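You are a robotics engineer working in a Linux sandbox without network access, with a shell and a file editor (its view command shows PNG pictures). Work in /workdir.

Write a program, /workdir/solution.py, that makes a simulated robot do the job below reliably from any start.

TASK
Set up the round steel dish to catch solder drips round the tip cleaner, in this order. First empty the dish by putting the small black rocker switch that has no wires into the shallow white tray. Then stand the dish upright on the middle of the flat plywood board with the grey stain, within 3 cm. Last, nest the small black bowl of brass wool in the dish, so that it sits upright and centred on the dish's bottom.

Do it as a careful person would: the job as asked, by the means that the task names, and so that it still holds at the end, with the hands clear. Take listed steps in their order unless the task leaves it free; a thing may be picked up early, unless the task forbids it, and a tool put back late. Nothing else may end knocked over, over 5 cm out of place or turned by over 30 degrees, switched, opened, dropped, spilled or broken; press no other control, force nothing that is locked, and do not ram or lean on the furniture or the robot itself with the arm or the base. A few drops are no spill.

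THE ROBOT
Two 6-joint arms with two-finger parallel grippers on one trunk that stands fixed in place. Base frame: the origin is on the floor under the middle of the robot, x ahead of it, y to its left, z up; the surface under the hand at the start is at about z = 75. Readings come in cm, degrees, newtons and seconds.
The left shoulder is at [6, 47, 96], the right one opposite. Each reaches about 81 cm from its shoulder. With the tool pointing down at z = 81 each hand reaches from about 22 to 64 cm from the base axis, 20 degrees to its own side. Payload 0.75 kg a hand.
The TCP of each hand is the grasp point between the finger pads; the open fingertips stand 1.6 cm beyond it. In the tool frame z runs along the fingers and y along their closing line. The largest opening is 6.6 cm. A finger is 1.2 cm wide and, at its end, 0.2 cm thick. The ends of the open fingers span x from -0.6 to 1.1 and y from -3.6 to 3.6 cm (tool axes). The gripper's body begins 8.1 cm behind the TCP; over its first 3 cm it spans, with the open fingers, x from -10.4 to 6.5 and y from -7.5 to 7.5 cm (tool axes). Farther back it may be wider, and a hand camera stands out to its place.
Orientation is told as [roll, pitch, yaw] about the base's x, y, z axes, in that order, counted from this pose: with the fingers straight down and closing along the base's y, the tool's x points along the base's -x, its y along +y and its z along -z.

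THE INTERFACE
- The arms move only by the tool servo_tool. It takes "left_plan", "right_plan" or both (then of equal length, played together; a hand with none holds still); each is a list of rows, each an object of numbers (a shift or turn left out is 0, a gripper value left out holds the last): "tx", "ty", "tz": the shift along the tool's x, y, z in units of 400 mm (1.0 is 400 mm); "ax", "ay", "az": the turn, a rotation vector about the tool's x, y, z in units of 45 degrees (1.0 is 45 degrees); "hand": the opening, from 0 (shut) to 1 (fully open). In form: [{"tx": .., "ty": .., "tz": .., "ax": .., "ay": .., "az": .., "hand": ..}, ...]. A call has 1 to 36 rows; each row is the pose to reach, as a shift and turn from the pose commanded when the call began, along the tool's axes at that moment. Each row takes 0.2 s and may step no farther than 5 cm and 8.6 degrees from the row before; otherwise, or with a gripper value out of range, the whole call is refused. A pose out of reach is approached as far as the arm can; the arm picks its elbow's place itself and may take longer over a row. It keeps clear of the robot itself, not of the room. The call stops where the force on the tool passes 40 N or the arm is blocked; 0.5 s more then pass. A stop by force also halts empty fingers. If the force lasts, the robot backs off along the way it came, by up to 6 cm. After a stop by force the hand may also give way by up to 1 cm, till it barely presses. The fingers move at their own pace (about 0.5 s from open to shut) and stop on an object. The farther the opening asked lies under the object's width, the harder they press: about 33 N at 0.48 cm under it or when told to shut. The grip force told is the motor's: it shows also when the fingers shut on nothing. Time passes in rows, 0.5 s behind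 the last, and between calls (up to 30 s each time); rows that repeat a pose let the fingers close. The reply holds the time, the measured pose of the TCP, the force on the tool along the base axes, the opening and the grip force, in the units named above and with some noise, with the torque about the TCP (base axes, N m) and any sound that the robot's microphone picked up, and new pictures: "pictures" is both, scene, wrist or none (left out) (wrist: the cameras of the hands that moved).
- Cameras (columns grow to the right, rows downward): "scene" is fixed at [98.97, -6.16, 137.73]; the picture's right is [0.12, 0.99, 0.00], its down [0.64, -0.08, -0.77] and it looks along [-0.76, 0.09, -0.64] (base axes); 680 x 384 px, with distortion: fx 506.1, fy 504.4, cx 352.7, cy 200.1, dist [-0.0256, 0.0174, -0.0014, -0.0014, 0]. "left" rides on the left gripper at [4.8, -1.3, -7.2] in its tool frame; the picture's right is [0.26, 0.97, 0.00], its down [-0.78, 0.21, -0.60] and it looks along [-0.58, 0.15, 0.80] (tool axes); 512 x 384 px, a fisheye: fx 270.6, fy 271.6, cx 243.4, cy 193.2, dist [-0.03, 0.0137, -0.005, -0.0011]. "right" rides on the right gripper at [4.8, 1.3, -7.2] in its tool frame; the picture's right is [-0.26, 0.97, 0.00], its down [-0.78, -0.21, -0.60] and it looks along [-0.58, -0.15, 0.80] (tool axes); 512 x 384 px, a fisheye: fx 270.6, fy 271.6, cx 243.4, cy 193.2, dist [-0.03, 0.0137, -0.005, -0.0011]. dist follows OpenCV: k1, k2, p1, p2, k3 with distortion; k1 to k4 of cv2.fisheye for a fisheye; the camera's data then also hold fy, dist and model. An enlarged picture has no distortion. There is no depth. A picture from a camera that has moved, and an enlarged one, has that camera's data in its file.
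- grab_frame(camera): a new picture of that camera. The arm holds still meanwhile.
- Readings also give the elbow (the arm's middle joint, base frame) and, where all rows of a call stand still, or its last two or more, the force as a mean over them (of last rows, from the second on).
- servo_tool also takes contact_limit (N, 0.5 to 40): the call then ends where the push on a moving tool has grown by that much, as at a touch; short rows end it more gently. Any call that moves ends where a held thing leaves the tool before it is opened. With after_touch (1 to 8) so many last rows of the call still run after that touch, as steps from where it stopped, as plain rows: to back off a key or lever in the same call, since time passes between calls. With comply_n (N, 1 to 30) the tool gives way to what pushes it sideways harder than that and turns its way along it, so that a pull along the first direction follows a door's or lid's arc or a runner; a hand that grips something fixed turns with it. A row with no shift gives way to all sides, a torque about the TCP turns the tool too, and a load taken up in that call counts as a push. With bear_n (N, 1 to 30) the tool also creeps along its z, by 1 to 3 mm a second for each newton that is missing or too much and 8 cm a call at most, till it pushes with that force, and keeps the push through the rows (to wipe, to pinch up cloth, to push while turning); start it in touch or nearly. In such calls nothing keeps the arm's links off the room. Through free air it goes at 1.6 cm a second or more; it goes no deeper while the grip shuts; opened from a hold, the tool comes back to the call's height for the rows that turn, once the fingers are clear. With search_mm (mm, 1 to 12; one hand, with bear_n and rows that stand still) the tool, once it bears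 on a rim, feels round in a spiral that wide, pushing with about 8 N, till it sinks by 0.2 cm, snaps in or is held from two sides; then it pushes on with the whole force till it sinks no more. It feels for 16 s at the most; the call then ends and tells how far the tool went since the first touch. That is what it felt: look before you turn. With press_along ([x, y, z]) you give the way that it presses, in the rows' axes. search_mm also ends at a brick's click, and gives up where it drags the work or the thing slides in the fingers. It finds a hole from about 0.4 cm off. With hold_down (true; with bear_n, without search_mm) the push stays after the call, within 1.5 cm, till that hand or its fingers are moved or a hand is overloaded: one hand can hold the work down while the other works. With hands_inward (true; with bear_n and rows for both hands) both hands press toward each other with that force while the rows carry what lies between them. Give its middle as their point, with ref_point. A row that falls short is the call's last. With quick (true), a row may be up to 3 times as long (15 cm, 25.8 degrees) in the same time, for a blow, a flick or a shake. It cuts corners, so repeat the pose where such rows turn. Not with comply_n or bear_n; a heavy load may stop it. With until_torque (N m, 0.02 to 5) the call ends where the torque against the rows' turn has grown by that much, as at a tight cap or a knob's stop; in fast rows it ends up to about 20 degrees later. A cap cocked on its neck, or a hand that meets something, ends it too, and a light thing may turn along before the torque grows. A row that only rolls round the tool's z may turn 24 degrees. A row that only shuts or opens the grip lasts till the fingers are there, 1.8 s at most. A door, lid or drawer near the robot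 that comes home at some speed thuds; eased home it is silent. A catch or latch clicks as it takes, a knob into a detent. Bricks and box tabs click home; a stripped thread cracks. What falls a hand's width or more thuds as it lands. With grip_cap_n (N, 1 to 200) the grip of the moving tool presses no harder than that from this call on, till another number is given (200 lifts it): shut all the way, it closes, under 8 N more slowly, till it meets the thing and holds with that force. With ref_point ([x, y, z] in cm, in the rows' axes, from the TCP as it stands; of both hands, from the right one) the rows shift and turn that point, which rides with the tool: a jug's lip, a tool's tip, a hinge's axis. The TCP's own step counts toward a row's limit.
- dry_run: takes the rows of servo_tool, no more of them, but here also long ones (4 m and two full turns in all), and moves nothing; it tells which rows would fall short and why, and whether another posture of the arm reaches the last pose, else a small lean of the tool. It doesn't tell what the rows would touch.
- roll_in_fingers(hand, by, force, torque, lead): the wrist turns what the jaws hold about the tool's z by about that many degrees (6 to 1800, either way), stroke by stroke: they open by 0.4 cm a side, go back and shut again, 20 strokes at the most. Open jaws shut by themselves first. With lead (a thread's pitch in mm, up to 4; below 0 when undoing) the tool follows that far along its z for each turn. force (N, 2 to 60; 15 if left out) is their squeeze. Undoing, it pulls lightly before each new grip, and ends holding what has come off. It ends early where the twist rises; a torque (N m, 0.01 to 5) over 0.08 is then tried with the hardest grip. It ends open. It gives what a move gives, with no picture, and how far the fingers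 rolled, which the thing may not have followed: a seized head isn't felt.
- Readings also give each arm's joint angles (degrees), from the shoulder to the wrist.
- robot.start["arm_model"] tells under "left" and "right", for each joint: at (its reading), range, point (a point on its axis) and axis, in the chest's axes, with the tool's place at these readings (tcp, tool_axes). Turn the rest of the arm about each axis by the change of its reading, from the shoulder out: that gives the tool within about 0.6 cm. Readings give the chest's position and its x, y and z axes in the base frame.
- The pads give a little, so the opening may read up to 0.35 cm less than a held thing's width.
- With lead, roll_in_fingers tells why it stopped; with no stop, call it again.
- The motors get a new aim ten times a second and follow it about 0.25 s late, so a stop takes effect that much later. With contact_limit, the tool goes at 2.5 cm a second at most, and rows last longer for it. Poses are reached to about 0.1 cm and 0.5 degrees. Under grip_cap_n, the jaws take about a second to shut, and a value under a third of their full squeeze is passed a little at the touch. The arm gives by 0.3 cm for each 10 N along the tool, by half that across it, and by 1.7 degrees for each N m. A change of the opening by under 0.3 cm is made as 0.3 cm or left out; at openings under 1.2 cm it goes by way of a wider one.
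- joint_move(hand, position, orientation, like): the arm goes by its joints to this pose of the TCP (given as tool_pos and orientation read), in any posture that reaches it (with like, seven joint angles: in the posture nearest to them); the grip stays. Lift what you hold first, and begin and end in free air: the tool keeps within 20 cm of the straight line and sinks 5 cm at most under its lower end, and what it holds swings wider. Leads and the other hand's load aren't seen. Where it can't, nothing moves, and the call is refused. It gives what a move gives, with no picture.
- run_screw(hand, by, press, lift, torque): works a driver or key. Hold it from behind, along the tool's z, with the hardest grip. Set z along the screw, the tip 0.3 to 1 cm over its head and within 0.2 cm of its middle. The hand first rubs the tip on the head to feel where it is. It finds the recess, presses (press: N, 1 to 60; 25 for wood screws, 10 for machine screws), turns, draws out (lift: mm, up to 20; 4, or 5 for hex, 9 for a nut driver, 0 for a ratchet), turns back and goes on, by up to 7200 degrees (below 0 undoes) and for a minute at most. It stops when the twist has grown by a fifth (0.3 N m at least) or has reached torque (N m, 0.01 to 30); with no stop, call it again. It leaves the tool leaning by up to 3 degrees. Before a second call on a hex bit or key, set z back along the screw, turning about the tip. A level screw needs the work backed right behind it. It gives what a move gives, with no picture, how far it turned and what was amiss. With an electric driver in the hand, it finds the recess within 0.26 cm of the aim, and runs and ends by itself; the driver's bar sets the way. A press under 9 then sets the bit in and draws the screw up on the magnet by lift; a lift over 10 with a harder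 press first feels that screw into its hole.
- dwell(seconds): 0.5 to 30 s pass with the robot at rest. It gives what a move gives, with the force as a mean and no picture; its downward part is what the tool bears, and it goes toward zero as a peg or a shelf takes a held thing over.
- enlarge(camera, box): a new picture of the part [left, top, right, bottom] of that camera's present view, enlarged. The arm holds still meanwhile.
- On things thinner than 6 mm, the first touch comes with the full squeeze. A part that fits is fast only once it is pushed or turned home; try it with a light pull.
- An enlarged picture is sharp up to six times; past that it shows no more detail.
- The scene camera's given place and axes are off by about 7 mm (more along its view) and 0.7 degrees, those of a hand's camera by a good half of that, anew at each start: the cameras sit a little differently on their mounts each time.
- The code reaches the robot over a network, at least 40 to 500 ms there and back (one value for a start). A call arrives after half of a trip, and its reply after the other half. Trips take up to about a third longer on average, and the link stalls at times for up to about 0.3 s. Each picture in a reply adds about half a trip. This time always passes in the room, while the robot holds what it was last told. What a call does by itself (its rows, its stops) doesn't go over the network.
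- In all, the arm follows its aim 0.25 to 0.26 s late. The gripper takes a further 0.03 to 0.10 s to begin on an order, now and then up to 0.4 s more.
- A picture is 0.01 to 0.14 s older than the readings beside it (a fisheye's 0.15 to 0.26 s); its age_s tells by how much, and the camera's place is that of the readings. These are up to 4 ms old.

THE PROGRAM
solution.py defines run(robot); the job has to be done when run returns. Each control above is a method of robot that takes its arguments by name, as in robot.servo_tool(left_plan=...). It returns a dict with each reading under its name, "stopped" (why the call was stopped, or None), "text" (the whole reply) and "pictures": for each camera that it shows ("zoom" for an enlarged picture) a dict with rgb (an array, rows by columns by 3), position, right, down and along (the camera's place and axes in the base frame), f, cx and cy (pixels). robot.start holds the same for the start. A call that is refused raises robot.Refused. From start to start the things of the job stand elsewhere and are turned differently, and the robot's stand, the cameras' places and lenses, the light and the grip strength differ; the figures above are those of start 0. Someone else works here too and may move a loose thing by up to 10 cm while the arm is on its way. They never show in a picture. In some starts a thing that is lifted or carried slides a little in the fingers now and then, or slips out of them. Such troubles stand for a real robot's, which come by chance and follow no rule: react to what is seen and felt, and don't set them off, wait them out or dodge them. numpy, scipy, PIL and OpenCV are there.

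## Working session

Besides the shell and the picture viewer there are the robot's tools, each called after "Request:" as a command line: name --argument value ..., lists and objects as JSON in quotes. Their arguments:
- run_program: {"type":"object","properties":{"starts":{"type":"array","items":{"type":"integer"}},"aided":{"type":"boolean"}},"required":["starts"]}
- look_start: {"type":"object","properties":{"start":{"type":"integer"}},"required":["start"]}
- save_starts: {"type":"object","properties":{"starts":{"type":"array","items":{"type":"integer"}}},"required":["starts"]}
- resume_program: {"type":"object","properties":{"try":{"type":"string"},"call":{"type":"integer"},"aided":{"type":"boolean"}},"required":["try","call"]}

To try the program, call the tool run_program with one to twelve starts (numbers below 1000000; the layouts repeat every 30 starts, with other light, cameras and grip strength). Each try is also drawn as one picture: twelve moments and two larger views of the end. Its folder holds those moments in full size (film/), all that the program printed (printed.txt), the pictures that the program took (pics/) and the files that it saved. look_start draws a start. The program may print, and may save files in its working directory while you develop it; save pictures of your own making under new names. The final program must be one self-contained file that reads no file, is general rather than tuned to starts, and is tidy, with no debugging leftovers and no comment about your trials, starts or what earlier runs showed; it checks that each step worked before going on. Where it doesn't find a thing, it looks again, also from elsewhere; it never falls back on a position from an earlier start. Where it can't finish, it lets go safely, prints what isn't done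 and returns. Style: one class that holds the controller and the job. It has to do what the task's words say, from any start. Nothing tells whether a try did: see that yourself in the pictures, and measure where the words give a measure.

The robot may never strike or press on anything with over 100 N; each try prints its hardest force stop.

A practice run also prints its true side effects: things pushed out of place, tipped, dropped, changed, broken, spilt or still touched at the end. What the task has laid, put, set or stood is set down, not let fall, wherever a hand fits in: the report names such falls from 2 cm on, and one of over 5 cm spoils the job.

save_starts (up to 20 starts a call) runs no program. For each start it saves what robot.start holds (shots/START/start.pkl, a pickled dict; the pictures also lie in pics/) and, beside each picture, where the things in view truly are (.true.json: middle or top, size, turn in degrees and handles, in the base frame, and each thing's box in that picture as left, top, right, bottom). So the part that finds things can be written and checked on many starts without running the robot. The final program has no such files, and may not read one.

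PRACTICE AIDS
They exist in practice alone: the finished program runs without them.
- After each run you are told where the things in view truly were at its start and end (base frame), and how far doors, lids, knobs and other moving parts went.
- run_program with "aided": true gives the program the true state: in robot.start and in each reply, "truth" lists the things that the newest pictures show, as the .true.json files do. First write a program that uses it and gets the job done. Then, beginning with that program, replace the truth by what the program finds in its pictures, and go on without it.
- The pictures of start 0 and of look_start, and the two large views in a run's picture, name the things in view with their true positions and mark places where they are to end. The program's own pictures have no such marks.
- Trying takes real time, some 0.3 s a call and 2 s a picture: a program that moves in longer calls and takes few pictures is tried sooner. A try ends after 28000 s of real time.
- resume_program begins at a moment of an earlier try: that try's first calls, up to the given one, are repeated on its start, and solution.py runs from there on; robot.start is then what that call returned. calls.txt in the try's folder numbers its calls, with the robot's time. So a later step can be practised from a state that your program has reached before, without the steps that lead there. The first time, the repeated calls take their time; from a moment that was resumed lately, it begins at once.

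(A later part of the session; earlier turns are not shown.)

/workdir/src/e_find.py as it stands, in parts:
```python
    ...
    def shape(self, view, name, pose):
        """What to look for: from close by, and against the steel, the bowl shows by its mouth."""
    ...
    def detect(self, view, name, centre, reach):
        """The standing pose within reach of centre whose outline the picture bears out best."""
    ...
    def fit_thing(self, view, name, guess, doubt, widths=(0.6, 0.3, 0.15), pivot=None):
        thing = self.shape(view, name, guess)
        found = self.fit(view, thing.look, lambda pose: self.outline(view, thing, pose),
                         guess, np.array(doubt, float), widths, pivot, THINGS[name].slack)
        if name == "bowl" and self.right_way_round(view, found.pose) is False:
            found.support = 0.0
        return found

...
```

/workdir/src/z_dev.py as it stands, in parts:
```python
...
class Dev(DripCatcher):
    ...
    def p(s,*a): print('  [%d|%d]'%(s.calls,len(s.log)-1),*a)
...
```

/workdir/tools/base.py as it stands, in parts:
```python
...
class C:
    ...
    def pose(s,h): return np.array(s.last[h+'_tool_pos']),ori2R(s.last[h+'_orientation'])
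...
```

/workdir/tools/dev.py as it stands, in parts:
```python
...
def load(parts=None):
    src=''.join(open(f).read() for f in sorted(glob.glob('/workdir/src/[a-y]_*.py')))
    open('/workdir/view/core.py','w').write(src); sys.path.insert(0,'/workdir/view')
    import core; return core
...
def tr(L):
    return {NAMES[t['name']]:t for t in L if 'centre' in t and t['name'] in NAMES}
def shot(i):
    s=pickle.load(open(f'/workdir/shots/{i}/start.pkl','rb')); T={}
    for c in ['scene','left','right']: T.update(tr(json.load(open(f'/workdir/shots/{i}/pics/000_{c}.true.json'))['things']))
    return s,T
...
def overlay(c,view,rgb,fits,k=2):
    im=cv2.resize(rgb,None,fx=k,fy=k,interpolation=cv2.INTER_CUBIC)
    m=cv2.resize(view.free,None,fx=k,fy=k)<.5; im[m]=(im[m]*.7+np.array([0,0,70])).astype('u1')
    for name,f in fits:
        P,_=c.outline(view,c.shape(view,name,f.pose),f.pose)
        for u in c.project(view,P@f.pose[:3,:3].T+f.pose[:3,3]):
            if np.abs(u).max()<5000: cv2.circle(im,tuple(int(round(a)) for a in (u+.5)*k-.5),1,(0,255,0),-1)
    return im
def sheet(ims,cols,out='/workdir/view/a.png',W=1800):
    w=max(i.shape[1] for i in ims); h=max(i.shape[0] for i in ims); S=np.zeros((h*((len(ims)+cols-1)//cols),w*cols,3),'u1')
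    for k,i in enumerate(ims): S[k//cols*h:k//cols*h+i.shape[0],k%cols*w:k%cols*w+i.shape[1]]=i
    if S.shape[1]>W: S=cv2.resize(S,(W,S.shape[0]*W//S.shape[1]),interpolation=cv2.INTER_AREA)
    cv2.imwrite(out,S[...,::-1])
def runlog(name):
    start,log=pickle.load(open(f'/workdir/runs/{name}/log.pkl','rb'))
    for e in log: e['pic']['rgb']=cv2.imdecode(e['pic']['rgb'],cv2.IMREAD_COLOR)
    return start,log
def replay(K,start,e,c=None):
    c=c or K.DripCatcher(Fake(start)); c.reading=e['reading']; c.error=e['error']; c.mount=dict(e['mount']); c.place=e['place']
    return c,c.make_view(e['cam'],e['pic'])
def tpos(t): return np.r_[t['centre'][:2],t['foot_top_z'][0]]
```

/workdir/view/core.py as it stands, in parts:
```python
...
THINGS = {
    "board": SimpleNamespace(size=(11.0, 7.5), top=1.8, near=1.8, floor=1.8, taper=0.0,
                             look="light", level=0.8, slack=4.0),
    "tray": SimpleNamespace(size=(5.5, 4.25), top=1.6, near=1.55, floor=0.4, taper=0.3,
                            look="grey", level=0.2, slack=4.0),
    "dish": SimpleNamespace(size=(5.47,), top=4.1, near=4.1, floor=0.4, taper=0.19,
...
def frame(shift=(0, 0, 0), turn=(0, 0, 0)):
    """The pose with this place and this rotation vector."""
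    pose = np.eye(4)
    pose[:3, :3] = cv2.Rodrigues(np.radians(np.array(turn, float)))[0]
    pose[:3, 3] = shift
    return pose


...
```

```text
truly, at the end (base frame, cm): spare rocker switch middle [36.5, 17.7, 76.5], turned -78.0 degrees; sleeve tray top [37.0, 17.9, 75.4], turned 117.0 degrees; steel dish middle [32.4, -11.8, 78.8], turned -119.0 degrees; plywood offcut middle [32.6, -11.3, 75.9], turned 0.0 degrees; brass wool tip cleaner middle [32.6, -11.6, 78.6], turned -10.0 degrees; wooden stick middle [31.0, 36.0, 75.2], turned -76.0 degrees; spare switch rocker middle [36.5, 17.7, 77.6], turned to -8.0 degrees (shut -8.0, open 8.0); sleeve tray middle [37.0, 17.9, 75.8], turned 117.0 degrees; pliers handle middle [36.8, 49.0, 75.5], turned to 41.0 degrees (shut 0.0, open 44.0); flat-nose pliers middle [37.4, 55.1, 75.6], turned -90.0 degrees; soldering iron rest middle [55.0, 42.9, 77.7], turned -86.0 degrees; hinged desk lid middle [45.0, -53.0, 72.9], turned to -0.0 degrees (shut 0.0, open 80.0)
truly, parts that move: spare switch rocker turns from -8 (shut) to 8 (open) degrees: -8 at the start, -8 to -8 on the way, -8 at the end; pliers handle turns from 0 (shut) to 44 (open) degrees: 41 at the start, 41 to 41 on the way, 41 at the end; wired switch rocker turns from -8 (shut) to 8 (open) degrees: -8 at the start, -8 to -8 on the way, -8 at the end; hinged desk lid turns from 0 (shut) to 80 (open) degrees: -0 at the start, -0 to -0 on the way, -0 at the end
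ht dish None 0.00/0.00
  [114|39] see scene dish True 1.00/1.00 [ 33.02 -11.03  76.99] tilt 0  off [0.42 0.37 0.24] true tilt 0
  [115|39] carry True [ 32.81 -11.32  80.38] err [ 0.02 -0.16  4.54 -0.65  0.03 -0.12] q [ 54.  21. 105.  -3.  42.   9.] F [10.7, 12.7, -5.6] w 6.06
  [116|40] hold bowl 1.00/0.74 slid [ 0.03 -0.06 -0.08  1.21  0.13 -0.6 ] tilt 1.8 off [0.12 0.11 0.2 ] true tilt 0
  [116|40] see right dish True 0.90/0.38 [ 32.68 -11.2   76.87] tilt 0  off [0.08 0.2  0.12] true tilt 0
  [118|40] trim True 2 err [-0.1   0.03  0.03 -0.78 -0.99  0.69] q [ 54.  21. 105.  -3.  42.   8.] F [7.8, 12.6, -5.6] w 6.06
  [119|40] move right [ 32.82 -11.14  80.88] lean 13 err [ 0.09 -0.01  0.18 -0.03 -0.25 -0.1 ] q [ 54.  25. 107.  -1.  35.   8.] F [2.2, 3.1, 5.8] w 6.06
  [124|40] touch True 0.88(6) 0.30(4) 0.23(8) 0.16(11) 0.07(13) 0.06(14) err [ 0.1   0.15  0.06  0.38 -0.42  0.11] q [ 54.  26. 107.  -1.  34.   7.] F [6.9, 6.2, 14.0] w 6.06
  [125|40] grip right 6.6 200 -> 6.47 0.1
  [126|40] move right [ 31.88 -12.37  86.  ] lean 12 err [-0.48 -0.5  -0.86 -0.91  0.82 -0.24] q [ 54.  18. 109.  -1.  43.   7.] F [2.8, 4.9, -7.9] w 6.6
  [127|40] grip right 6.6 200 -> 6.6 0.1
   ## truth dish [32.6, -11.4, 78.8] -> [32.4, -11.8, 78.8] tilt 0
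   ## truth bowl [32.6, -11.7, 83.2] -> [32.6, -11.6, 78.6] tilt 0
  [128|41] see right board True 0.84/0.57 [ 32.73 -11.1   75.  ] tilt 0  off [0.13 0.2  0.  ] true tilt 0
  [128|41] see right dish True 0.91/0.81 [ 32.5  -11.59  76.8 ] tilt 0  off [0.1  0.21 0.05] true tilt 0
  [128|41] see right bowl True 0.94/1.00 [ 32.68 -11.47  77.34] tilt 0  off [0.08 0.13 0.14] true tilt 0
  [128|41] DONE bowl [0.18 0.11 0.55]
  [129|41] move right [ 26. -30. 102.] lean 0 err [-0.17 -0.13  0.12  0.8  -0.11 -0.26] q [ 40. -18. 117.  -1.  81.   2.] F [0.4, 1.6, -9.5] w 6.6
  [130|42] see scene board True 0.88/1.00 [ 32.75 -11.25  75.  ] tilt 0  off [0.15 0.05 0.  ] true tilt 0
  [131|43] see scene tray True 1.00/1.00 [36.93 17.9  75.02] tilt 0  off [-0.07 -0.    0.02] true tilt 0
  [132|44] see scene dish True 0.99/1.00 [ 32.66 -11.59  76.81] tilt 0  off [0.26 0.21 0.06] true tilt 0
  [133|45] see scene bowl True 0.93/1.00 [ 32.9  -11.42  77.34] tilt 0  off [0.3  0.18 0.14] true tilt 0
  [134|46] see scene switch True 0.99/1.00 [36.3  17.68 75.41] tilt 0  off [-0.2  -0.02  0.06] true tilt 0
switch to tray: done
dish to board: done
bowl to dish: done
TRUE dish-board 0.54 bowl-dish 0.28 switch-tray 0.54 tilts [0, 0, 0] calls 134 pics 47

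start 38: the program ran to its end; ended at 226 s after 142 calls; force stops 0; side effects: none; picture: runs/032_start38/film.png
truly, at the start (base frame, cm): spare rocker switch middle [53.0, 5.0, 76.5], turned -90.0 degrees; sleeve tray top [39.1, 18.5, 75.4], turned 38.0 degrees; steel dish middle [53.0, 5.0, 77.0], turned -90.0 degrees; plywood offcut middle [34.8, -6.8, 75.9], turned -74.0 degrees; brass wool tip cleaner middle [53.6, -7.7, 76.4], turned 40.0 degrees; sleeve tray middle [39.1, 18.5, 75.8], turned 38.0 degrees; spare switch rocker middle [53.0, 5.0, 77.6], turned to -8.0 degrees (shut -8.0, open 8.0); wooden stick middle [31.0, 36.0, 75.2], turned -76.0 degrees; sponge middle [66.0, -14.0, 76.6]; wax tin middle [66.0, -3.0, 76.0], turned -90.0 degrees; tape measure middle [66.0, 8.0, 78.3], turned -80.0 degrees; soldering iron rest middle [55.0, 42.9, 77.7], turned -86.0 degrees; pliers handle middle [36.8, 49.0, 75.5], turned to 41.0 degrees (shut 0.0, open 44.0); light bar middle [65.5, 34.5, 75.5], turned -90.0 degrees
truly, at the end (base frame, cm): spare rocker switch middle [38.5, 18.6, 76.5], turned -79.0 degrees; sleeve tray top [39.1, 18.5, 75.4], turned 38.0 degrees; steel dish middle [34.6, -7.1, 78.8], turned -87.0 degrees; plywood offcut middle [34.8, -6.8, 75.9], turned -74.0 degrees; brass wool tip cleaner middle [34.8, -6.8, 78.6], turned 49.0 degrees; wooden stick middle [31.0, 36.0, 75.2], turned -76.0 degrees; spare switch rocker middle [38.5, 18.6, 77.6], turned to -8.0 degrees (shut -8.0, open 8.0); sleeve tray middle [39.1, 18.5, 75.8], turned 38.0 degrees; hinged desk lid middle [45.0, -53.0, 72.9], turned to -0.0 degrees (shut 0.0, open 80.0)
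truly, parts that move: spare switch rocker turns from -8 (shut) to 8 (open) degrees: -8 at the start, -8 to -8 on the way, -8 at the end; pliers handle turns from 0 (shut) to 44 (open) degrees: 41 at the start, 41 to 41 on the way, 41 at the end; wired switch rocker turns from -8 (shut) to 8 (open) degrees: -8 at the start, -8 to -8 on the way, -8 at the end; hinged desk lid turns from 0 (shut) to 80 (open) degrees: -0 at the start, -0 to -0 on the way, -0 at the end
83/1.00 [34.91 -6.87 76.87] tilt 0  off [0.11 0.23 0.12] true tilt 0
  [123|41] move right [53.43 -7.79 80.47] lean 15 err [ 0.11  0.05  0.14  0.11 -0.13  0.27] q [38. 54. 54.  3. 58. -4.] F [21.8, 16.4, -8.0] w 5.95
  [124|41] carry True [34.87 -6.77 80.3 ] err [ 0.09  0.06  4.72  0.11 -0.16 -0.12] q [ 53.  26.  96.   5.  42. -11.] F [12.7, 16.1, -6.6] w 5.95
  [125|42] hold bowl 1.00/0.71 slid [-0.   -0.08 -0.04  1.08 -0.27 -0.69] tilt 1.4 off [-0.04 -0.11  0.23] true tilt 1
  [125|42] see right dish True 1.00/0.43 [34.74 -7.12 76.83] tilt 0  off [-0.06 -0.02  0.08] true tilt 0
  [126|42] trim True 1 err [-0.02 -0.03 -0.1  -1.43 -0.89 12.27] q [ 53.  26.  96.   4.  43. -10.] F [11.2, 15.6, -8.6] w 5.95
  [127|42] move right [34.79 -7.04 80.92] lean 16 err [ 0.03 -0.04  0.25  0.1  -0.13 -0.06] q [53. 30. 98.  1. 36.  5.] F [1.8, 0.7, 3.0] w 5.95
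  [132|42] touch True 0.95(3) 0.78(5) 0.30(5) 0.16(8) 0.12(9) 0.11(10) err [ 0.17  0.25  0.11  0.61 -0.61  0.1 ] q [54. 31. 98.  1. 35.  5.] F [-0.3, 0.7, 9.5] w 5.95
  [133|42] grip right 6.6 200 -> 6.59 0.0
  [134|42] move right [33.74 -8.33 86.  ] lean 16 err [-0.13 -0.24 -0.59 -0.71  0.4   0.28] q [ 54.  23. 101.   2.  42.   5.] F [11.3, 14.8, -6.3] w 6.59
  [135|42] grip right 6.6 200 -> 6.59 0.1
   ## truth bowl [35.0, -6.7, 83.2] -> [34.8, -6.8, 78.6] tilt 0
  [136|43] see right board True 0.76/0.61 [34.79 -6.78 75.01] tilt 0  off [-0.01  0.02  0.01] true tilt 0
  [136|43] see right dish True 0.98/0.82 [34.63 -7.19 76.81] tilt 0  off [ 0.03 -0.09  0.06] true tilt 0
  [136|43] see right bowl True 1.00/1.00 [34.81 -6.89 77.31] tilt 0  off [ 0.01 -0.09  0.11] true tilt 0
  [136|43] DONE bowl [0.19 0.3  0.49]
  [137|43] move right [ 26. -30. 102.] lean 0 err [-0.02 -0.04  0.2   0.77 -0.18  0.1 ] q [ 39. -18. 116.   4.  82.  -4.] F [7.6, 8.7, -1.1] w 6.59
  [138|44] see scene board True 0.88/1.00 [34.79 -6.74 75.01] tilt 0  off [-0.01  0.06  0.01] true tilt 0
  [139|45] see scene tray True 1.00/1.00 [38.96 18.49 74.99] tilt 0  off [-0.14 -0.01 -0.01] true tilt 0
  [140|46] see scene dish True 0.82/1.00 [34.74 -6.96 76.82] tilt 0  off [0.14 0.14 0.07] true tilt 0
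  [141|47] see scene bowl True 0.94/1.00 [34.88 -6.69 77.31] tilt 0  off [0.08 0.11 0.11] true tilt 0
  [142|48] see scene switch True 1.00/1.00 [38.35 18.63 75.39] tilt 0  off [-0.15  0.03  0.04] true tilt 0
switch to tray: done
dish to board: done
bowl to dish: done
TRUE dish-board 0.36 bowl-dish 0.36 switch-tray 0.61 tilts [0, 0, 0] calls 142 pics 49

start 39: the program ran to its end; ended at 263 s after 162 calls; force stops 0; side effects: none; picture: runs/032_start39/film.png
truly, at the start (base frame, cm): spare rocker switch middle [58.0, 5.0, 76.5], turned -90.0 degrees; sleeve tray top [43.3, 18.7, 75.4], turned -62.0 degrees; steel dish middle [58.0, 5.0, 77.0], turned -90.0 degrees; plywood offcut middle [38.7, -9.0, 75.9], turned 114.0 degrees; brass wool tip cleaner middle [57.8, -17.5, 76.4], turned 2.0 degrees; sleeve tray middle [43.3, 18.7, 75.8], turned -62.0 degrees; wooden stick middle [36.0, 36.0, 75.2], turned -76.0 degrees; spare switch rocker middle [58.0, 5.0, 77.6], turned to -8.0 degrees (shut -8.0, open 8.0); pliers handle middle [41.8, 49.0, 75.5], turned to 41.0 degrees (shut 0.0, open 44.0); soldering iron rest middle [60.0, 43.0, 77.7], turned -86.0 degrees; tape measure middle [71.0, 8.0, 78.3], turned -80.0 degrees; light bar middle [70.5, 34.5, 75.5], turned -90.0 degrees; flat-nose pliers middle [42.4, 55.1, 75.6], turned -90.0 degrees
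truly, at the end (base frame, cm): spare rocker switch middle [43.5, 18.9, 76.5], turned 173.0 degrees; sleeve tray top [43.3, 18.7, 75.4], turned -62.0 degrees; steel dish middle [38.1, -9.1, 78.8], turned -101.0 degrees; plywood offcut middle [38.7, -9.0, 75.9], turned 114.0 degrees; brass wool tip cleaner middle [38.2, -8.9, 78.6], turned 17.0 degrees; wooden stick middle [36.0, 36.0, 75.2], turned -76.0 degrees; spare switch rocker middle [43.5, 18.9, 77.6], turned to -8.0 degrees (shut -8.0, open 8.0); sleeve tray middle [43.3, 18.7, 75.8], turned -62.0 degrees; pliers handle middle [41.8, 49.0, 75.5], turned to 41.0 degrees (shut 0.0, open 44.0); flat-nose pliers middle [42.4, 55.1, 75.6], turned -90.0 degrees; wired switch rocker middle [29.2, 62.1, 76.5], turned to -8.0 degrees (shut -8.0, open 8.0); wired rocker switch middle [29.8, 62.8, 75.9], turned -36.0 degrees; hinged desk lid middle [50.0, -53.0, 72.9], turned to -0.0 degrees (shut 0.0, open 80.0); soldering iron rest middle [60.0, 43.0, 77.7], turned -86.0 degrees
truly, parts that move: spare switch rocker turns from -8 (shut) to 8 (open) degrees: -8 at the start, -8 to -8 on the way, -8 at the end; pliers handle turns from 0 (shut) to 44 (open) degrees: 41 at the start, 41 to 41 on the way, 41 at the end; wired switch rocker turns from -8 (shut) to 8 (open) degrees: -8 at the start, -8 to -8 on the way, -8 at the end; hinged desk lid turns from 0 (shut) to 80 (open) degrees: -0 at the start, -0 to -0 on the way, -0 at the end; lid stay tube turns from -5 (shut) to 60 (open) degrees: -0.1 at the start, -0.1 to -0.1 on the way, -0.1 at the end
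0.64/0.50 [38.08 -8.64 76.93] tilt 0  off [-0.02  0.46  0.18] true tilt 0
  [138|45] move right [ 53.95 -11.92  80.98] lean 12 err [ 0.07 -0.03  0.1   0.13 -0.03 -0.08] q [35. 51. 59.  1. 59. -1.] F [-0.5, -1.3, -9.9] w 6.06
  [139|45] carry True [38.08 -8.54 80.41] err [ 0.22  0.17  4.92  0.23 -0.34 -0.2 ] q [49. 29. 90.  0. 49.  1.] F [14.3, 16.3, -5.0] w 6.06
  [140|46] hold bowl 0.98/0.72 slid [ 0.   -0.05 -0.08  0.89 -0.03 -0.42] tilt 1.1 off [-0.3   0.31  0.13] true tilt 0
  [140|46] see right dish True 1.00/0.42 [37.81 -8.71 76.87] tilt 0  off [-0.29  0.39  0.12] true tilt 0
  [145|46] trim True 5 err [ 0.04 -0.01 -0.05 -1.66 -0.4   0.45] q [49. 29. 90.  0. 51.  1.] F [6.8, 7.3, -5.7] w 6.06
  [146|46] move right [37.83 -8.7  80.96] lean 12 err [-0.01  0.25  0.28  0.77 -0.15 -0.24] q [49. 33. 93.  2. 42. -0.] F [2.1, 3.6, 4.3] w 6.06
  [152|46] touch True 0.98(4) 0.41(3) 0.18(5) 0.17(7) 0.04(7) 0.02(10) 0.00(10) err [ 0.07  0.06  0.    0.08 -0.19 -0.03] q [49. 34. 93.  2. 42. -0.] F [-0.8, -1.8, 10.4] w 6.03
  [153|46] grip right 6.6 200 -> 6.6 0.0
  [154|46] move right [37.14 -9.62 86.  ] lean 12 err [-0.38 -0.25 -0.98 -0.82  0.73 -0.01] q [49. 27. 95.  1. 48.  0.] F [8.8, 10.6, -6.1] w 6.6
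  [155|46] grip right 6.6 200 -> 6.6 0.0
   ## truth bowl [38.6, -8.7, 83.6] -> [38.2, -8.9, 78.6] tilt 0
  [156|47] see right board True 0.79/0.61 [38.46 -8.67 75.  ] tilt 0  off [-0.24  0.33 -0.  ] true tilt 0
  [156|47] see right dish True 0.98/0.79 [37.82 -8.74 76.79] tilt 0  off [-0.28  0.36  0.04] true tilt 0
  [156|47] see right bowl True 1.00/1.00 [37.92 -8.59 77.32] tilt 0  off [-0.28  0.31  0.12] true tilt 0
  [156|47] DONE bowl [0.1  0.15 0.53]
  [157|47] move right [ 26. -30. 102.] lean 0 err [ 0.01  0.02  0.34  0.92 -0.37  0.2 ] q [ 39. -18. 116.   2.  82.  -4.] F [9.8, 10.2, 4.0] w 6.6
  [158|48] see scene board True 0.89/1.00 [38.48 -8.68 75.  ] tilt 0  off [-0.22  0.32 -0.  ] true tilt 0
  [159|49] see scene tray True 1.00/1.00 [42.59 19.1  75.02] tilt 0  off [-0.71  0.4   0.02] true tilt 0
  [160|50] see scene dish True 0.64/1.00 [38.05 -8.75 76.79] tilt 0  off [-0.05  0.35  0.04] true tilt 0
  [161|51] see scene bowl True 0.99/1.00 [38.16 -8.58 77.32] tilt 0  off [-0.04  0.32  0.12] true tilt 0
  [162|52] see scene switch True 0.94/1.00 [42.75 19.41 75.41] tilt 0  off [-0.75  0.51  0.06] true tilt 0
switch to tray: done
dish to board: done
bowl to dish: done
TRUE dish-board 0.61 bowl-dish 0.22 switch-tray 0.28 tilts [0, 0, 0] calls 162 pics 53
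```

View /workdir/runs/032_start30/film.png

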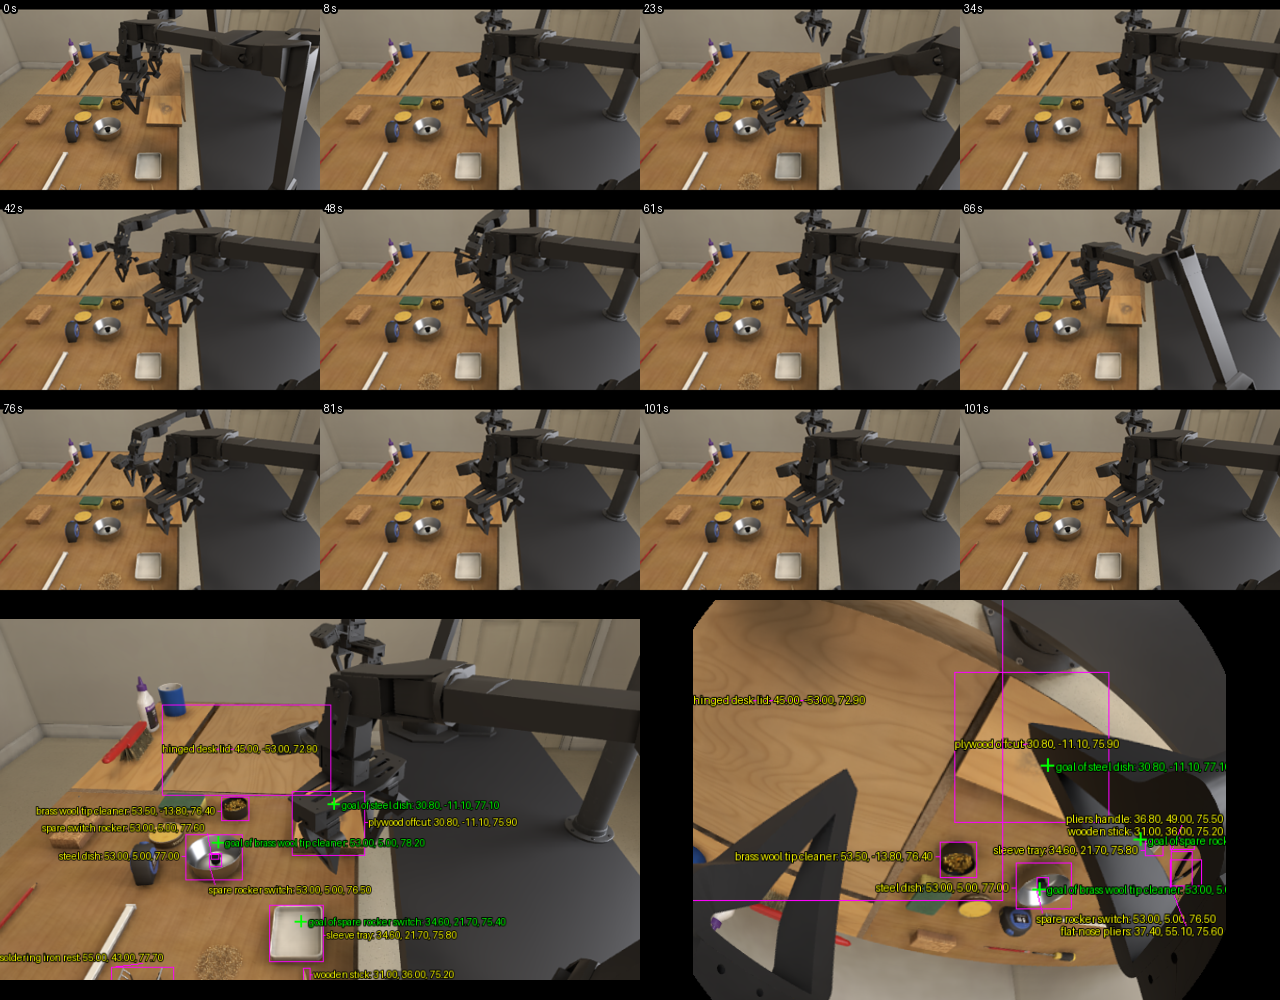

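```bash
cd /workdir && cat tools/dev.py tools/w18.py; ls runs/032_start30/pics | head -50
```

```text
import sys,json,pickle,glob,time
import numpy as np, cv2
np.set_printoptions(linewidth=220,suppress=True,precision=2)
def load(parts=None):
    src=''.join(open(f).read() for f in sorted(glob.glob('/workdir/src/[a-y]_*.py')))
    open('/workdir/view/core.py','w').write(src); sys.path.insert(0,'/workdir/view')
    import core; return core
NAMES={'steel dish':'dish','sleeve tray':'tray','plywood offcut':'board','brass wool tip cleaner':'bowl','spare rocker switch':'switch'}
def tr(L):
    return {NAMES[t['name']]:t for t in L if 'centre' in t and t['name'] in NAMES}
def shot(i):
    s=pickle.load(open(f'/workdir/shots/{i}/start.pkl','rb')); T={}
    for c in ['scene','left','right']: T.update(tr(json.load(open(f'/workdir/shots/{i}/pics/000_{c}.true.json'))['things']))
    return s,T
class Fake:
    def __init__(s,start): s.start=start
def overlay(c,view,rgb,fits,k=2):
    im=cv2.resize(rgb,None,fx=k,fy=k,interpolation=cv2.INTER_CUBIC)
    m=cv2.resize(view.free,None,fx=k,fy=k)<.5; im[m]=(im[m]*.7+np.array([0,0,70])).astype('u1')
    for name,f in fits:
        P,_=c.outline(view,c.shape(view,name,f.pose),f.pose)
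        for u in c.project(view,P@f.pose[:3,:3].T+f.pose[:3,3]):
            if np.abs(u).max()<5000: cv2.circle(im,tuple(int(round(a)) for a in (u+.5)*k-.5),1,(0,255,0),-1)
    return im
def sheet(ims,cols,out='/workdir/view/a.png',W=1800):
    w=max(i.shape[1] for i in ims); h=max(i.shape[0] for i in ims); S=np.zeros((h*((len(ims)+cols-1)//cols),w*cols,3),'u1')
    for k,i in enumerate(ims): S[k//cols*h:k//cols*h+i.shape[0],k%cols*w:k%cols*w+i.shape[1]]=i
    if S.shape[1]>W: S=cv2.resize(S,(W,S.shape[0]*W//S.shape[1]),interpolation=cv2.INTER_AREA)
    cv2.imwrite(out,S[...,::-1])
def runlog(name):
    start,log=pickle.load(open(f'/workdir/runs/{name}/log.pkl','rb'))
    for e in log: e['pic']['rgb']=cv2.imdecode(e['pic']['rgb'],cv2.IMREAD_COLOR)
    return start,log
def replay(K,start,e,c=None):
    c=c or K.DripCatcher(Fake(start)); c.reading=e['reading']; c.error=e['error']; c.mount=dict(e['mount']); c.place=e['place']
    return c,c.make_view(e['cam'],e['pic'])
def tpos(t): return np.r_[t['centre'][:2],t['foot_top_z'][0]]
from dev import *
import sys
K=load()
def yaw(P): return np.degrees(np.arctan2(P[1,0],P[0,0]))
runs=sorted(glob.glob('/workdir/runs/01[34]_*'))[int(sys.argv[1])::2]
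for run in runs:
    run=run.split('/')[-1]; start,log=runlog(run); T=tr(start['truth']); 
    for e in log[:12]:
        for k,t in e['truth'].items(): T.setdefault(k,t)
    class C(K.DripCatcher):
        i=0
        def nxt(s,*a):
            e=log[s.i]; s.i+=1; s.reading=e['reading']; return s.make_view(e['cam'],e['pic'])
        zoom=look_at=nxt
        def grip(s,*a): pass
        park=grip
        def calibrate(s,S): s.n={k:len(v) for k,v in S.items()}; super().calibrate(S)
    c=C(Fake(start)); t0=time.time(); c.get_bearings()
    print(run[4:],' | '.join('%s n%d %s%s'%(n,c.n[n],c.place[n][:2,3]-T[n]['centre'][:2],' y%.0f'%((yaw(c.place[n])-T[n]['yaw']+90)%180-90) if n in('board','tray') else '') for n in c.n),'%.0fs'%(time.time()-t0),flush=True)
000_left.json
000_left.png
000_right.json
000_right.png
000_scene.json
000_scene.png
006_zoom.json
006_zoom.png
008_left.json
008_left.png
011_left.json
011_left.png
013_left.json
013_left.png
016_left.json
016_left.png
018_left.json
018_left.png
022_right.json
022_right.png
025_right.json
025_right.png
028_right.json
028_right.png
030_right.json
030_right.png
033_right.json
033_right.png
036_zoom.json
036_zoom.png
038_left.json
038_left.png
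043_right.json
043_right.png
045_zoom.json
045_zoom.png
048_left.json
048_left.png
052_right.json
052_right.png
055_zoom.json
055_zoom.png
```

```bash
cd /workdir/tools && cat > w19.py <<'E'
from dev import *
from types import SimpleNamespace as NS
K=load()
run=sys.argv[1]; name=sys.argv[2]; idx=[int(a) for a in sys.argv[3].split(',')]
start,log=runlog(run); T=tr(start['truth'])
for e in log[:12]:
    for k,t in e['truth'].items(): T.setdefault(k,t)
t=T[name]; P=K.frame(tpos(t),t['yaw']*K.UP); ims=[]
for i in idx:
    e=log[i]; c,v=replay(K,start,e)
    f=c.fit_thing(v,name,P,(2,2,.3,1,1,10),(1.5,.6,.3,.15))
    c.place={}
    s,D=c.detect(v,name,K.BENCH,32)
    s2,D2=c.detect(v,name,P[:3,3],3)
    print(i,e['cam'],'fit from truth %.2f/%.2f'%(f.support,f.seen),f.pose[:3,3],'detect wide %.2f'%s,D[:2,3],'yaw %.0f'%np.degrees(np.arctan2(D[1,0],D[0,0])),'near %.2f'%s2,D2[:2,3])
    im=overlay(c,v,e['pic']['rgb'],[(name,f)],1)
    L=v.looks[K.THINGS[name].look]; L=np.clip((L-.3)/1.3*255,0,255).astype('u1')
    ims+= [im,np.dstack([L]*3)]
sheet(ims,4)
E
python3 w19.py 032_start30 board 0,1,2,3,4,5,6,7,8,9,10,11; python3 w19.py 032_start30 board 0,11,12,13,6,10 >/dev/null
```

```text
0 scene fit from truth 0.18/0.25 [ 30.89 -12.55  75.02] detect wide 0.56 [32.  -7.2] yaw -85 near 0.36 [32.4 -8.1]
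1 left fit from truth 0.00/0.00 [ 30.8 -11.1  75. ] detect wide 0.65 [ 45.  -10.2] yaw 45 near 0.00 [ 27.8 -14.1]
2 left fit from truth 0.59/0.61 [ 32.32 -13.12  75.06] detect wide 0.76 [ 32.4 -16.6] yaw -85 near 0.60 [28.8 -9.7]
3 left fit from truth 0.00/0.21 [ 30.8 -11.1  75. ] detect wide 0.68 [55.  22.8] yaw -85 near 0.35 [ 31.4 -13.3]
4 left fit from truth 0.56/0.64 [ 32.77 -12.79  75.07] detect wide 0.72 [ 29.2 -10.6] yaw 5 near 0.71 [ 29.2 -10.7]
5 left fit from truth 0.18/0.14 [ 30.78 -11.1   75.  ] detect wide 0.69 [49.4 17. ] yaw 10 near 0.38 [ 31.8 -14.1]
6 right fit from truth 0.67/0.27 [ 30.81 -11.61  74.99] detect wide 0.78 [ 60.4 -30.4] yaw 0 near 0.63 [ 31.  -11.3]
7 right fit from truth 0.00/0.00 [ 30.8 -11.1  75. ] detect wide 0.62 [ 50.6 -12.6] yaw 0 near 0.22 [ 33.6 -14.1]
8 right fit from truth 0.94/0.38 [ 30.77 -11.46  74.87] detect wide 0.82 [ 30.6 -11.6] yaw -90 near 0.82 [ 30.6 -11.7]
9 right fit from truth 0.00/0.00 [ 30.8 -11.1  75. ] detect wide 0.64 [54.8 22.4] yaw -90 near 0.00 [ 27.8 -14.1]
10 right fit from truth 0.71/0.29 [ 30.58 -11.42  75.  ] detect wide 0.75 [50.4 19.4] yaw -5 near 0.63 [ 30.4 -11.7]
11 scene fit from truth 0.45/0.18 [ 30.57 -10.83  74.99] detect wide 0.73 [ 62.6 -28. ] yaw 0 near 0.43 [ 31.4 -10.7]
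```

View /workdir/view/a.png

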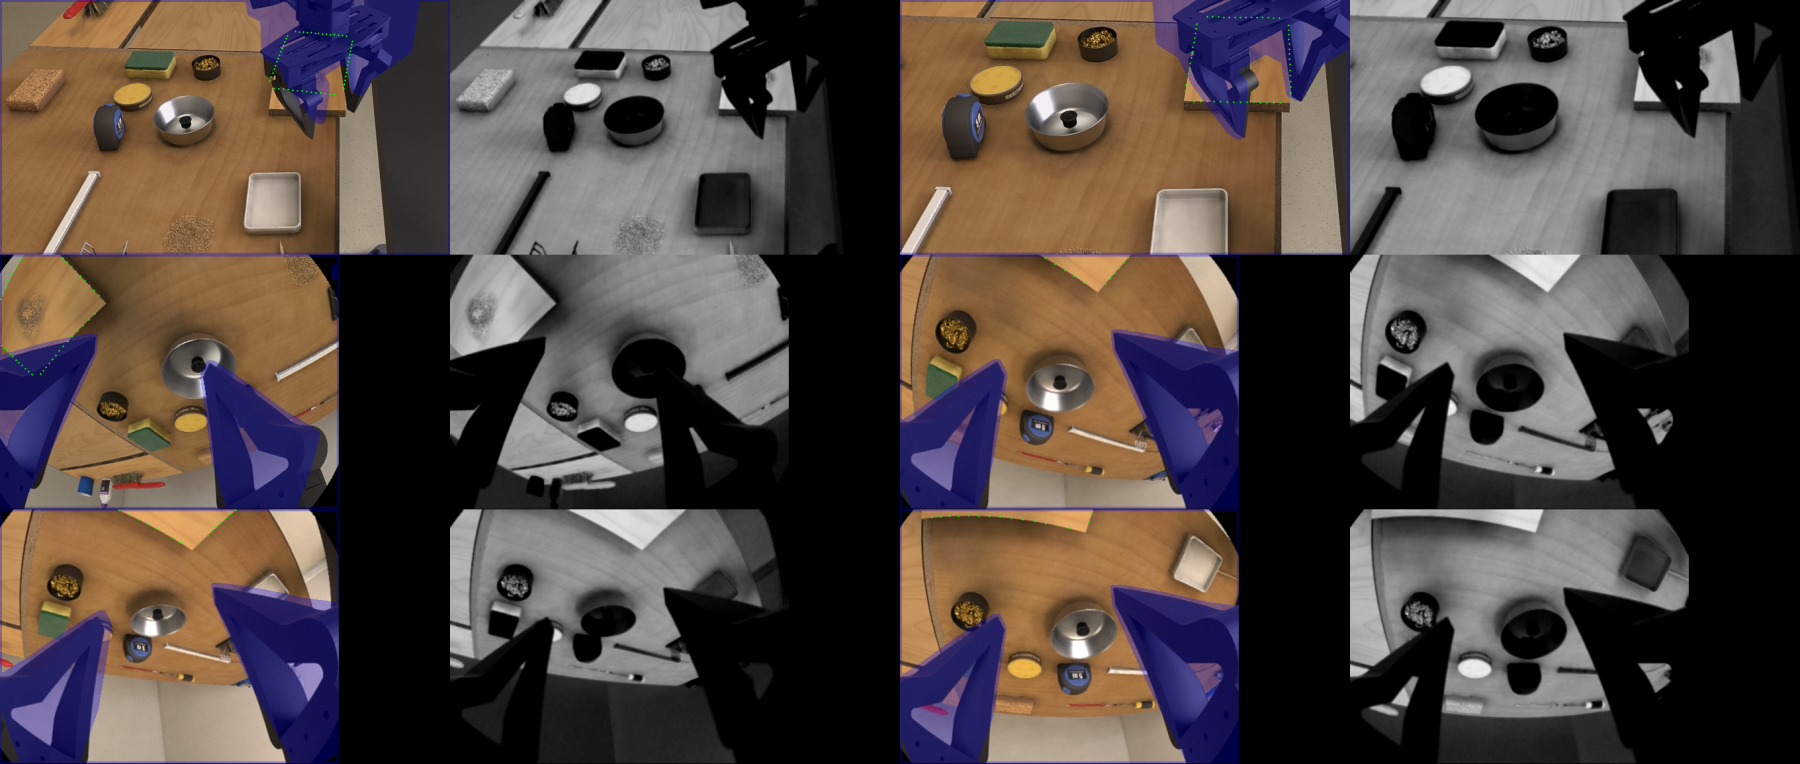

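```bash
cd /workdir/tools && cat > w20.py <<'E'
from dev import *
import os
rows=[]
for d in sorted(glob.glob('/workdir/shots/*'),key=lambda s:int(s.split('/')[-1])):
    i=int(d.split('/')[-1]); s,T=shot(i); p=s['pictures']['scene']
    print(i,np.array(p['position']),np.array(p['along']),'f %.0f'%p['f'],p['rgb'].shape[:2],'sh',np.array(s['arm_model']['left']['point'][1])+s['chest position'],{k:tuple(np.round(v['centre'][:2]).astype(int).tolist()) for k,v in T.items() if k!='switch'})
for d in sorted(glob.glob('/workdir/runs/032*')):
    s,log=pickle.load(open(d+'/log.pkl','rb')); p=s['pictures']['scene']
    print(d[-2:],np.array(p['position']),np.array(p['along']),'f %.0f'%p['f'],p['rgb'].shape[:2],'sh',np.array(s['arm_model']['left']['point'][1])+s['chest position'])
E
python3 w20.py
```

```text
0 [ 98.97  -6.16 137.73] [-0.76  0.09 -0.64] f 506 (384, 680) sh [ 5.98 47.01 96.01] {'dish': (53, 5), 'board': (31, -11), 'bowl': (54, -14), 'tray': (35, 22)}
1 [100.54  26.01 136.39] [-0.77 -0.25 -0.58] f 515 (384, 680) sh [ 6.   47.   95.96] {'dish': (53, 10), 'board': (38, -1), 'bowl': (55, -9), 'tray': (36, 27)}
2 [ 63.23 -53.5  182.42] [-0.28  0.49 -0.83] f 515 (384, 680) sh [ 5.99 47.01 96.  ] {'dish': (53, 10), 'board': (33, -4), 'bowl': (52, -7), 'tray': (36, 22)}
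3 [ 89.13   4.04 145.42] [-0.68 -0.13 -0.72] f 472 (384, 680) sh [ 6. 47. 96.] {'dish': (53, 0), 'board': (35, -15), 'bowl': (54, -14), 'tray': (35, 10)}
4 [ 80.81  24.68 151.59] [-0.56 -0.22 -0.8 ] f 515 (384, 680) sh [ 6.01 46.99 96.  ] {'dish': (53, 10), 'board': (33, -4), 'bowl': (54, -2), 'tray': (38, 25)}
5 [ 97.37  -2.86 138.31] [-0.77 -0.05 -0.64] f 495 (384, 680) sh [ 6.01 47.   96.02] {'dish': (53, 0), 'board': (33, -8), 'bowl': (51, -22), 'tray': (37, 12)}
6 [ 85.84 -36.85 145.48] [-0.58  0.36 -0.73] f 414 (384, 680) sh [ 5.99 46.99 96.01] {'dish': (53, 0), 'board': (34, -12), 'bowl': (55, -22), 'tray': (36, 8)}
7 [ 84.55 -20.66 149.79] [-0.58  0.26 -0.77] f 421 (384, 680) sh [ 6.01 46.99 95.99] {'dish': (53, 5), 'board': (33, -11), 'bowl': (54, -12), 'tray': (37, 18)}
8 [ 81.23  33.09 145.59] [-0.59 -0.4  -0.7 ] f 515 (384, 680) sh [ 5.99 47.01 96.  ] {'dish': (53, 5), 'board': (35, -7), 'bowl': (54, -8), 'tray': (39, 18)}
9 [ 75.98  28.69 158.43] [-0.42 -0.4  -0.81] f 515 (384, 680) sh [ 5.99 46.99 96.01] {'dish': (58, 5), 'board': (39, -9), 'bowl': (58, -18), 'tray': (43, 19)}
10 [ 77.76  15.45 154.78] [-0.56 -0.12 -0.82] f 436 (384, 680) sh [ 6.01 47.01 96.01] {'dish': (53, 10), 'board': (33, -6), 'bowl': (49, -3), 'tray': (30, 27)}
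11 [ 81.97  18.44 152.24] [-0.59 -0.27 -0.76] f 497 (384, 680) sh [ 6. 47. 96.] {'dish': (53, 0), 'board': (33, -11), 'bowl': (48, -23), 'tray': (38, 16)}
12 [ 78.58 -37.34 144.47] [-0.54  0.43 -0.72] f 425 (384, 680) sh [ 6. 47. 96.] {'dish': (53, 5), 'board': (37, -13), 'bowl': (55, -10), 'tray': (36, 14)}
13 [123.36 -48.66 149.22] [-0.72  0.41 -0.55] f 515 (384, 680) sh [ 5.99 47.   96.02] {'dish': (58, 5), 'board': (39, -7), 'bowl': (60, -10), 'tray': (41, 18)}
14 [ 60.22 -42.95 153.21] [-0.31  0.51 -0.8 ] f 412 (384, 680) sh [ 5.98 46.99 96.01] {'dish': (53, 5), 'board': (33, -3), 'bowl': (52, -14), 'tray': (33, 21)}
15 [ 94.49 -21.66 143.45] [-0.64  0.29 -0.71] f 442 (384, 680) sh [ 6.   47.01 96.01] {'dish': (58, 10), 'board': (38, -4), 'bowl': (59, -11), 'tray': (43, 20)}
16 [ 75.94  42.92 150.56] [-0.48 -0.45 -0.75] f 515 (384, 680) sh [ 5.99 46.99 96.02] {'dish': (53, 10), 'board': (33, 7), 'bowl': (52, -9), 'tray': (37, 24)}
17 [ 94.11   1.54 138.8 ] [-0.75  0.04 -0.66] f 484 (384, 680) sh [ 5.99 47.   96.01] {'dish': (53, 10), 'board': (35, -10), 'bowl': (52, -7), 'tray': (41, 21)}
18 [ 81.66  47.02 137.1 ] [-0.57 -0.57 -0.59] f 515 (384, 680) sh [ 6.01 46.99 95.99] {'dish': (53, 5), 'board': (35, -10), 'bowl': (55, -16), 'tray': (30, 15)}
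19 [ 86.84  40.92 135.37] [-0.62 -0.53 -0.57] f 515 (384, 680) sh [ 6.01 47.01 96.01] {'dish': (53, -5), 'board': (33, -12), 'bowl': (54, -20), 'tray': (41, 14)}
30 [ 26.51  71.52 134.74] [ 0.05 -0.81 -0.58] f 471 (384, 680) sh [ 6. 47. 96.]
31 [ 89.17  50.88 135.72] [-0.64 -0.53 -0.56] f 515 (384, 680) sh [ 6.01 46.99 96.02]
32 [ 81.35 -19.06 146.73] [-0.59  0.29 -0.76] f 432 (384, 680) sh [ 5.98 47.   96.  ]
33 [ 96.56   3.93 136.2 ] [-0.77 -0.13 -0.62] f 497 (384, 680) sh [ 5.98 47.   96.01]
34 [ 67.98  47.15 149.77] [-0.44 -0.51 -0.74] f 498 (384, 680) sh [ 5.98 47.01 96.  ]
35 [ 75.1  -40.43 148.14] [-0.48  0.44 -0.76] f 415 (384, 680) sh [ 5.99 47.02 96.01]
36 [101.54  -6.31 135.38] [-0.8  -0.03 -0.6 ] f 515 (384, 680) sh [ 6.   46.99 96.01]
37 [ 90.96  38.32 135.23] [-0.68 -0.47 -0.56] f 515 (384, 680) sh [ 6.   47.01 96.  ]
38 [ 76.89  39.64 145.1 ] [-0.54 -0.48 -0.69] f 515 (384, 680) sh [ 6.01 46.99 95.99]
39 [ 94.58  -4.1  149.88] [-0.65  0.04 -0.76] f 497 (384, 680) sh [ 6.   46.99 95.99]
```

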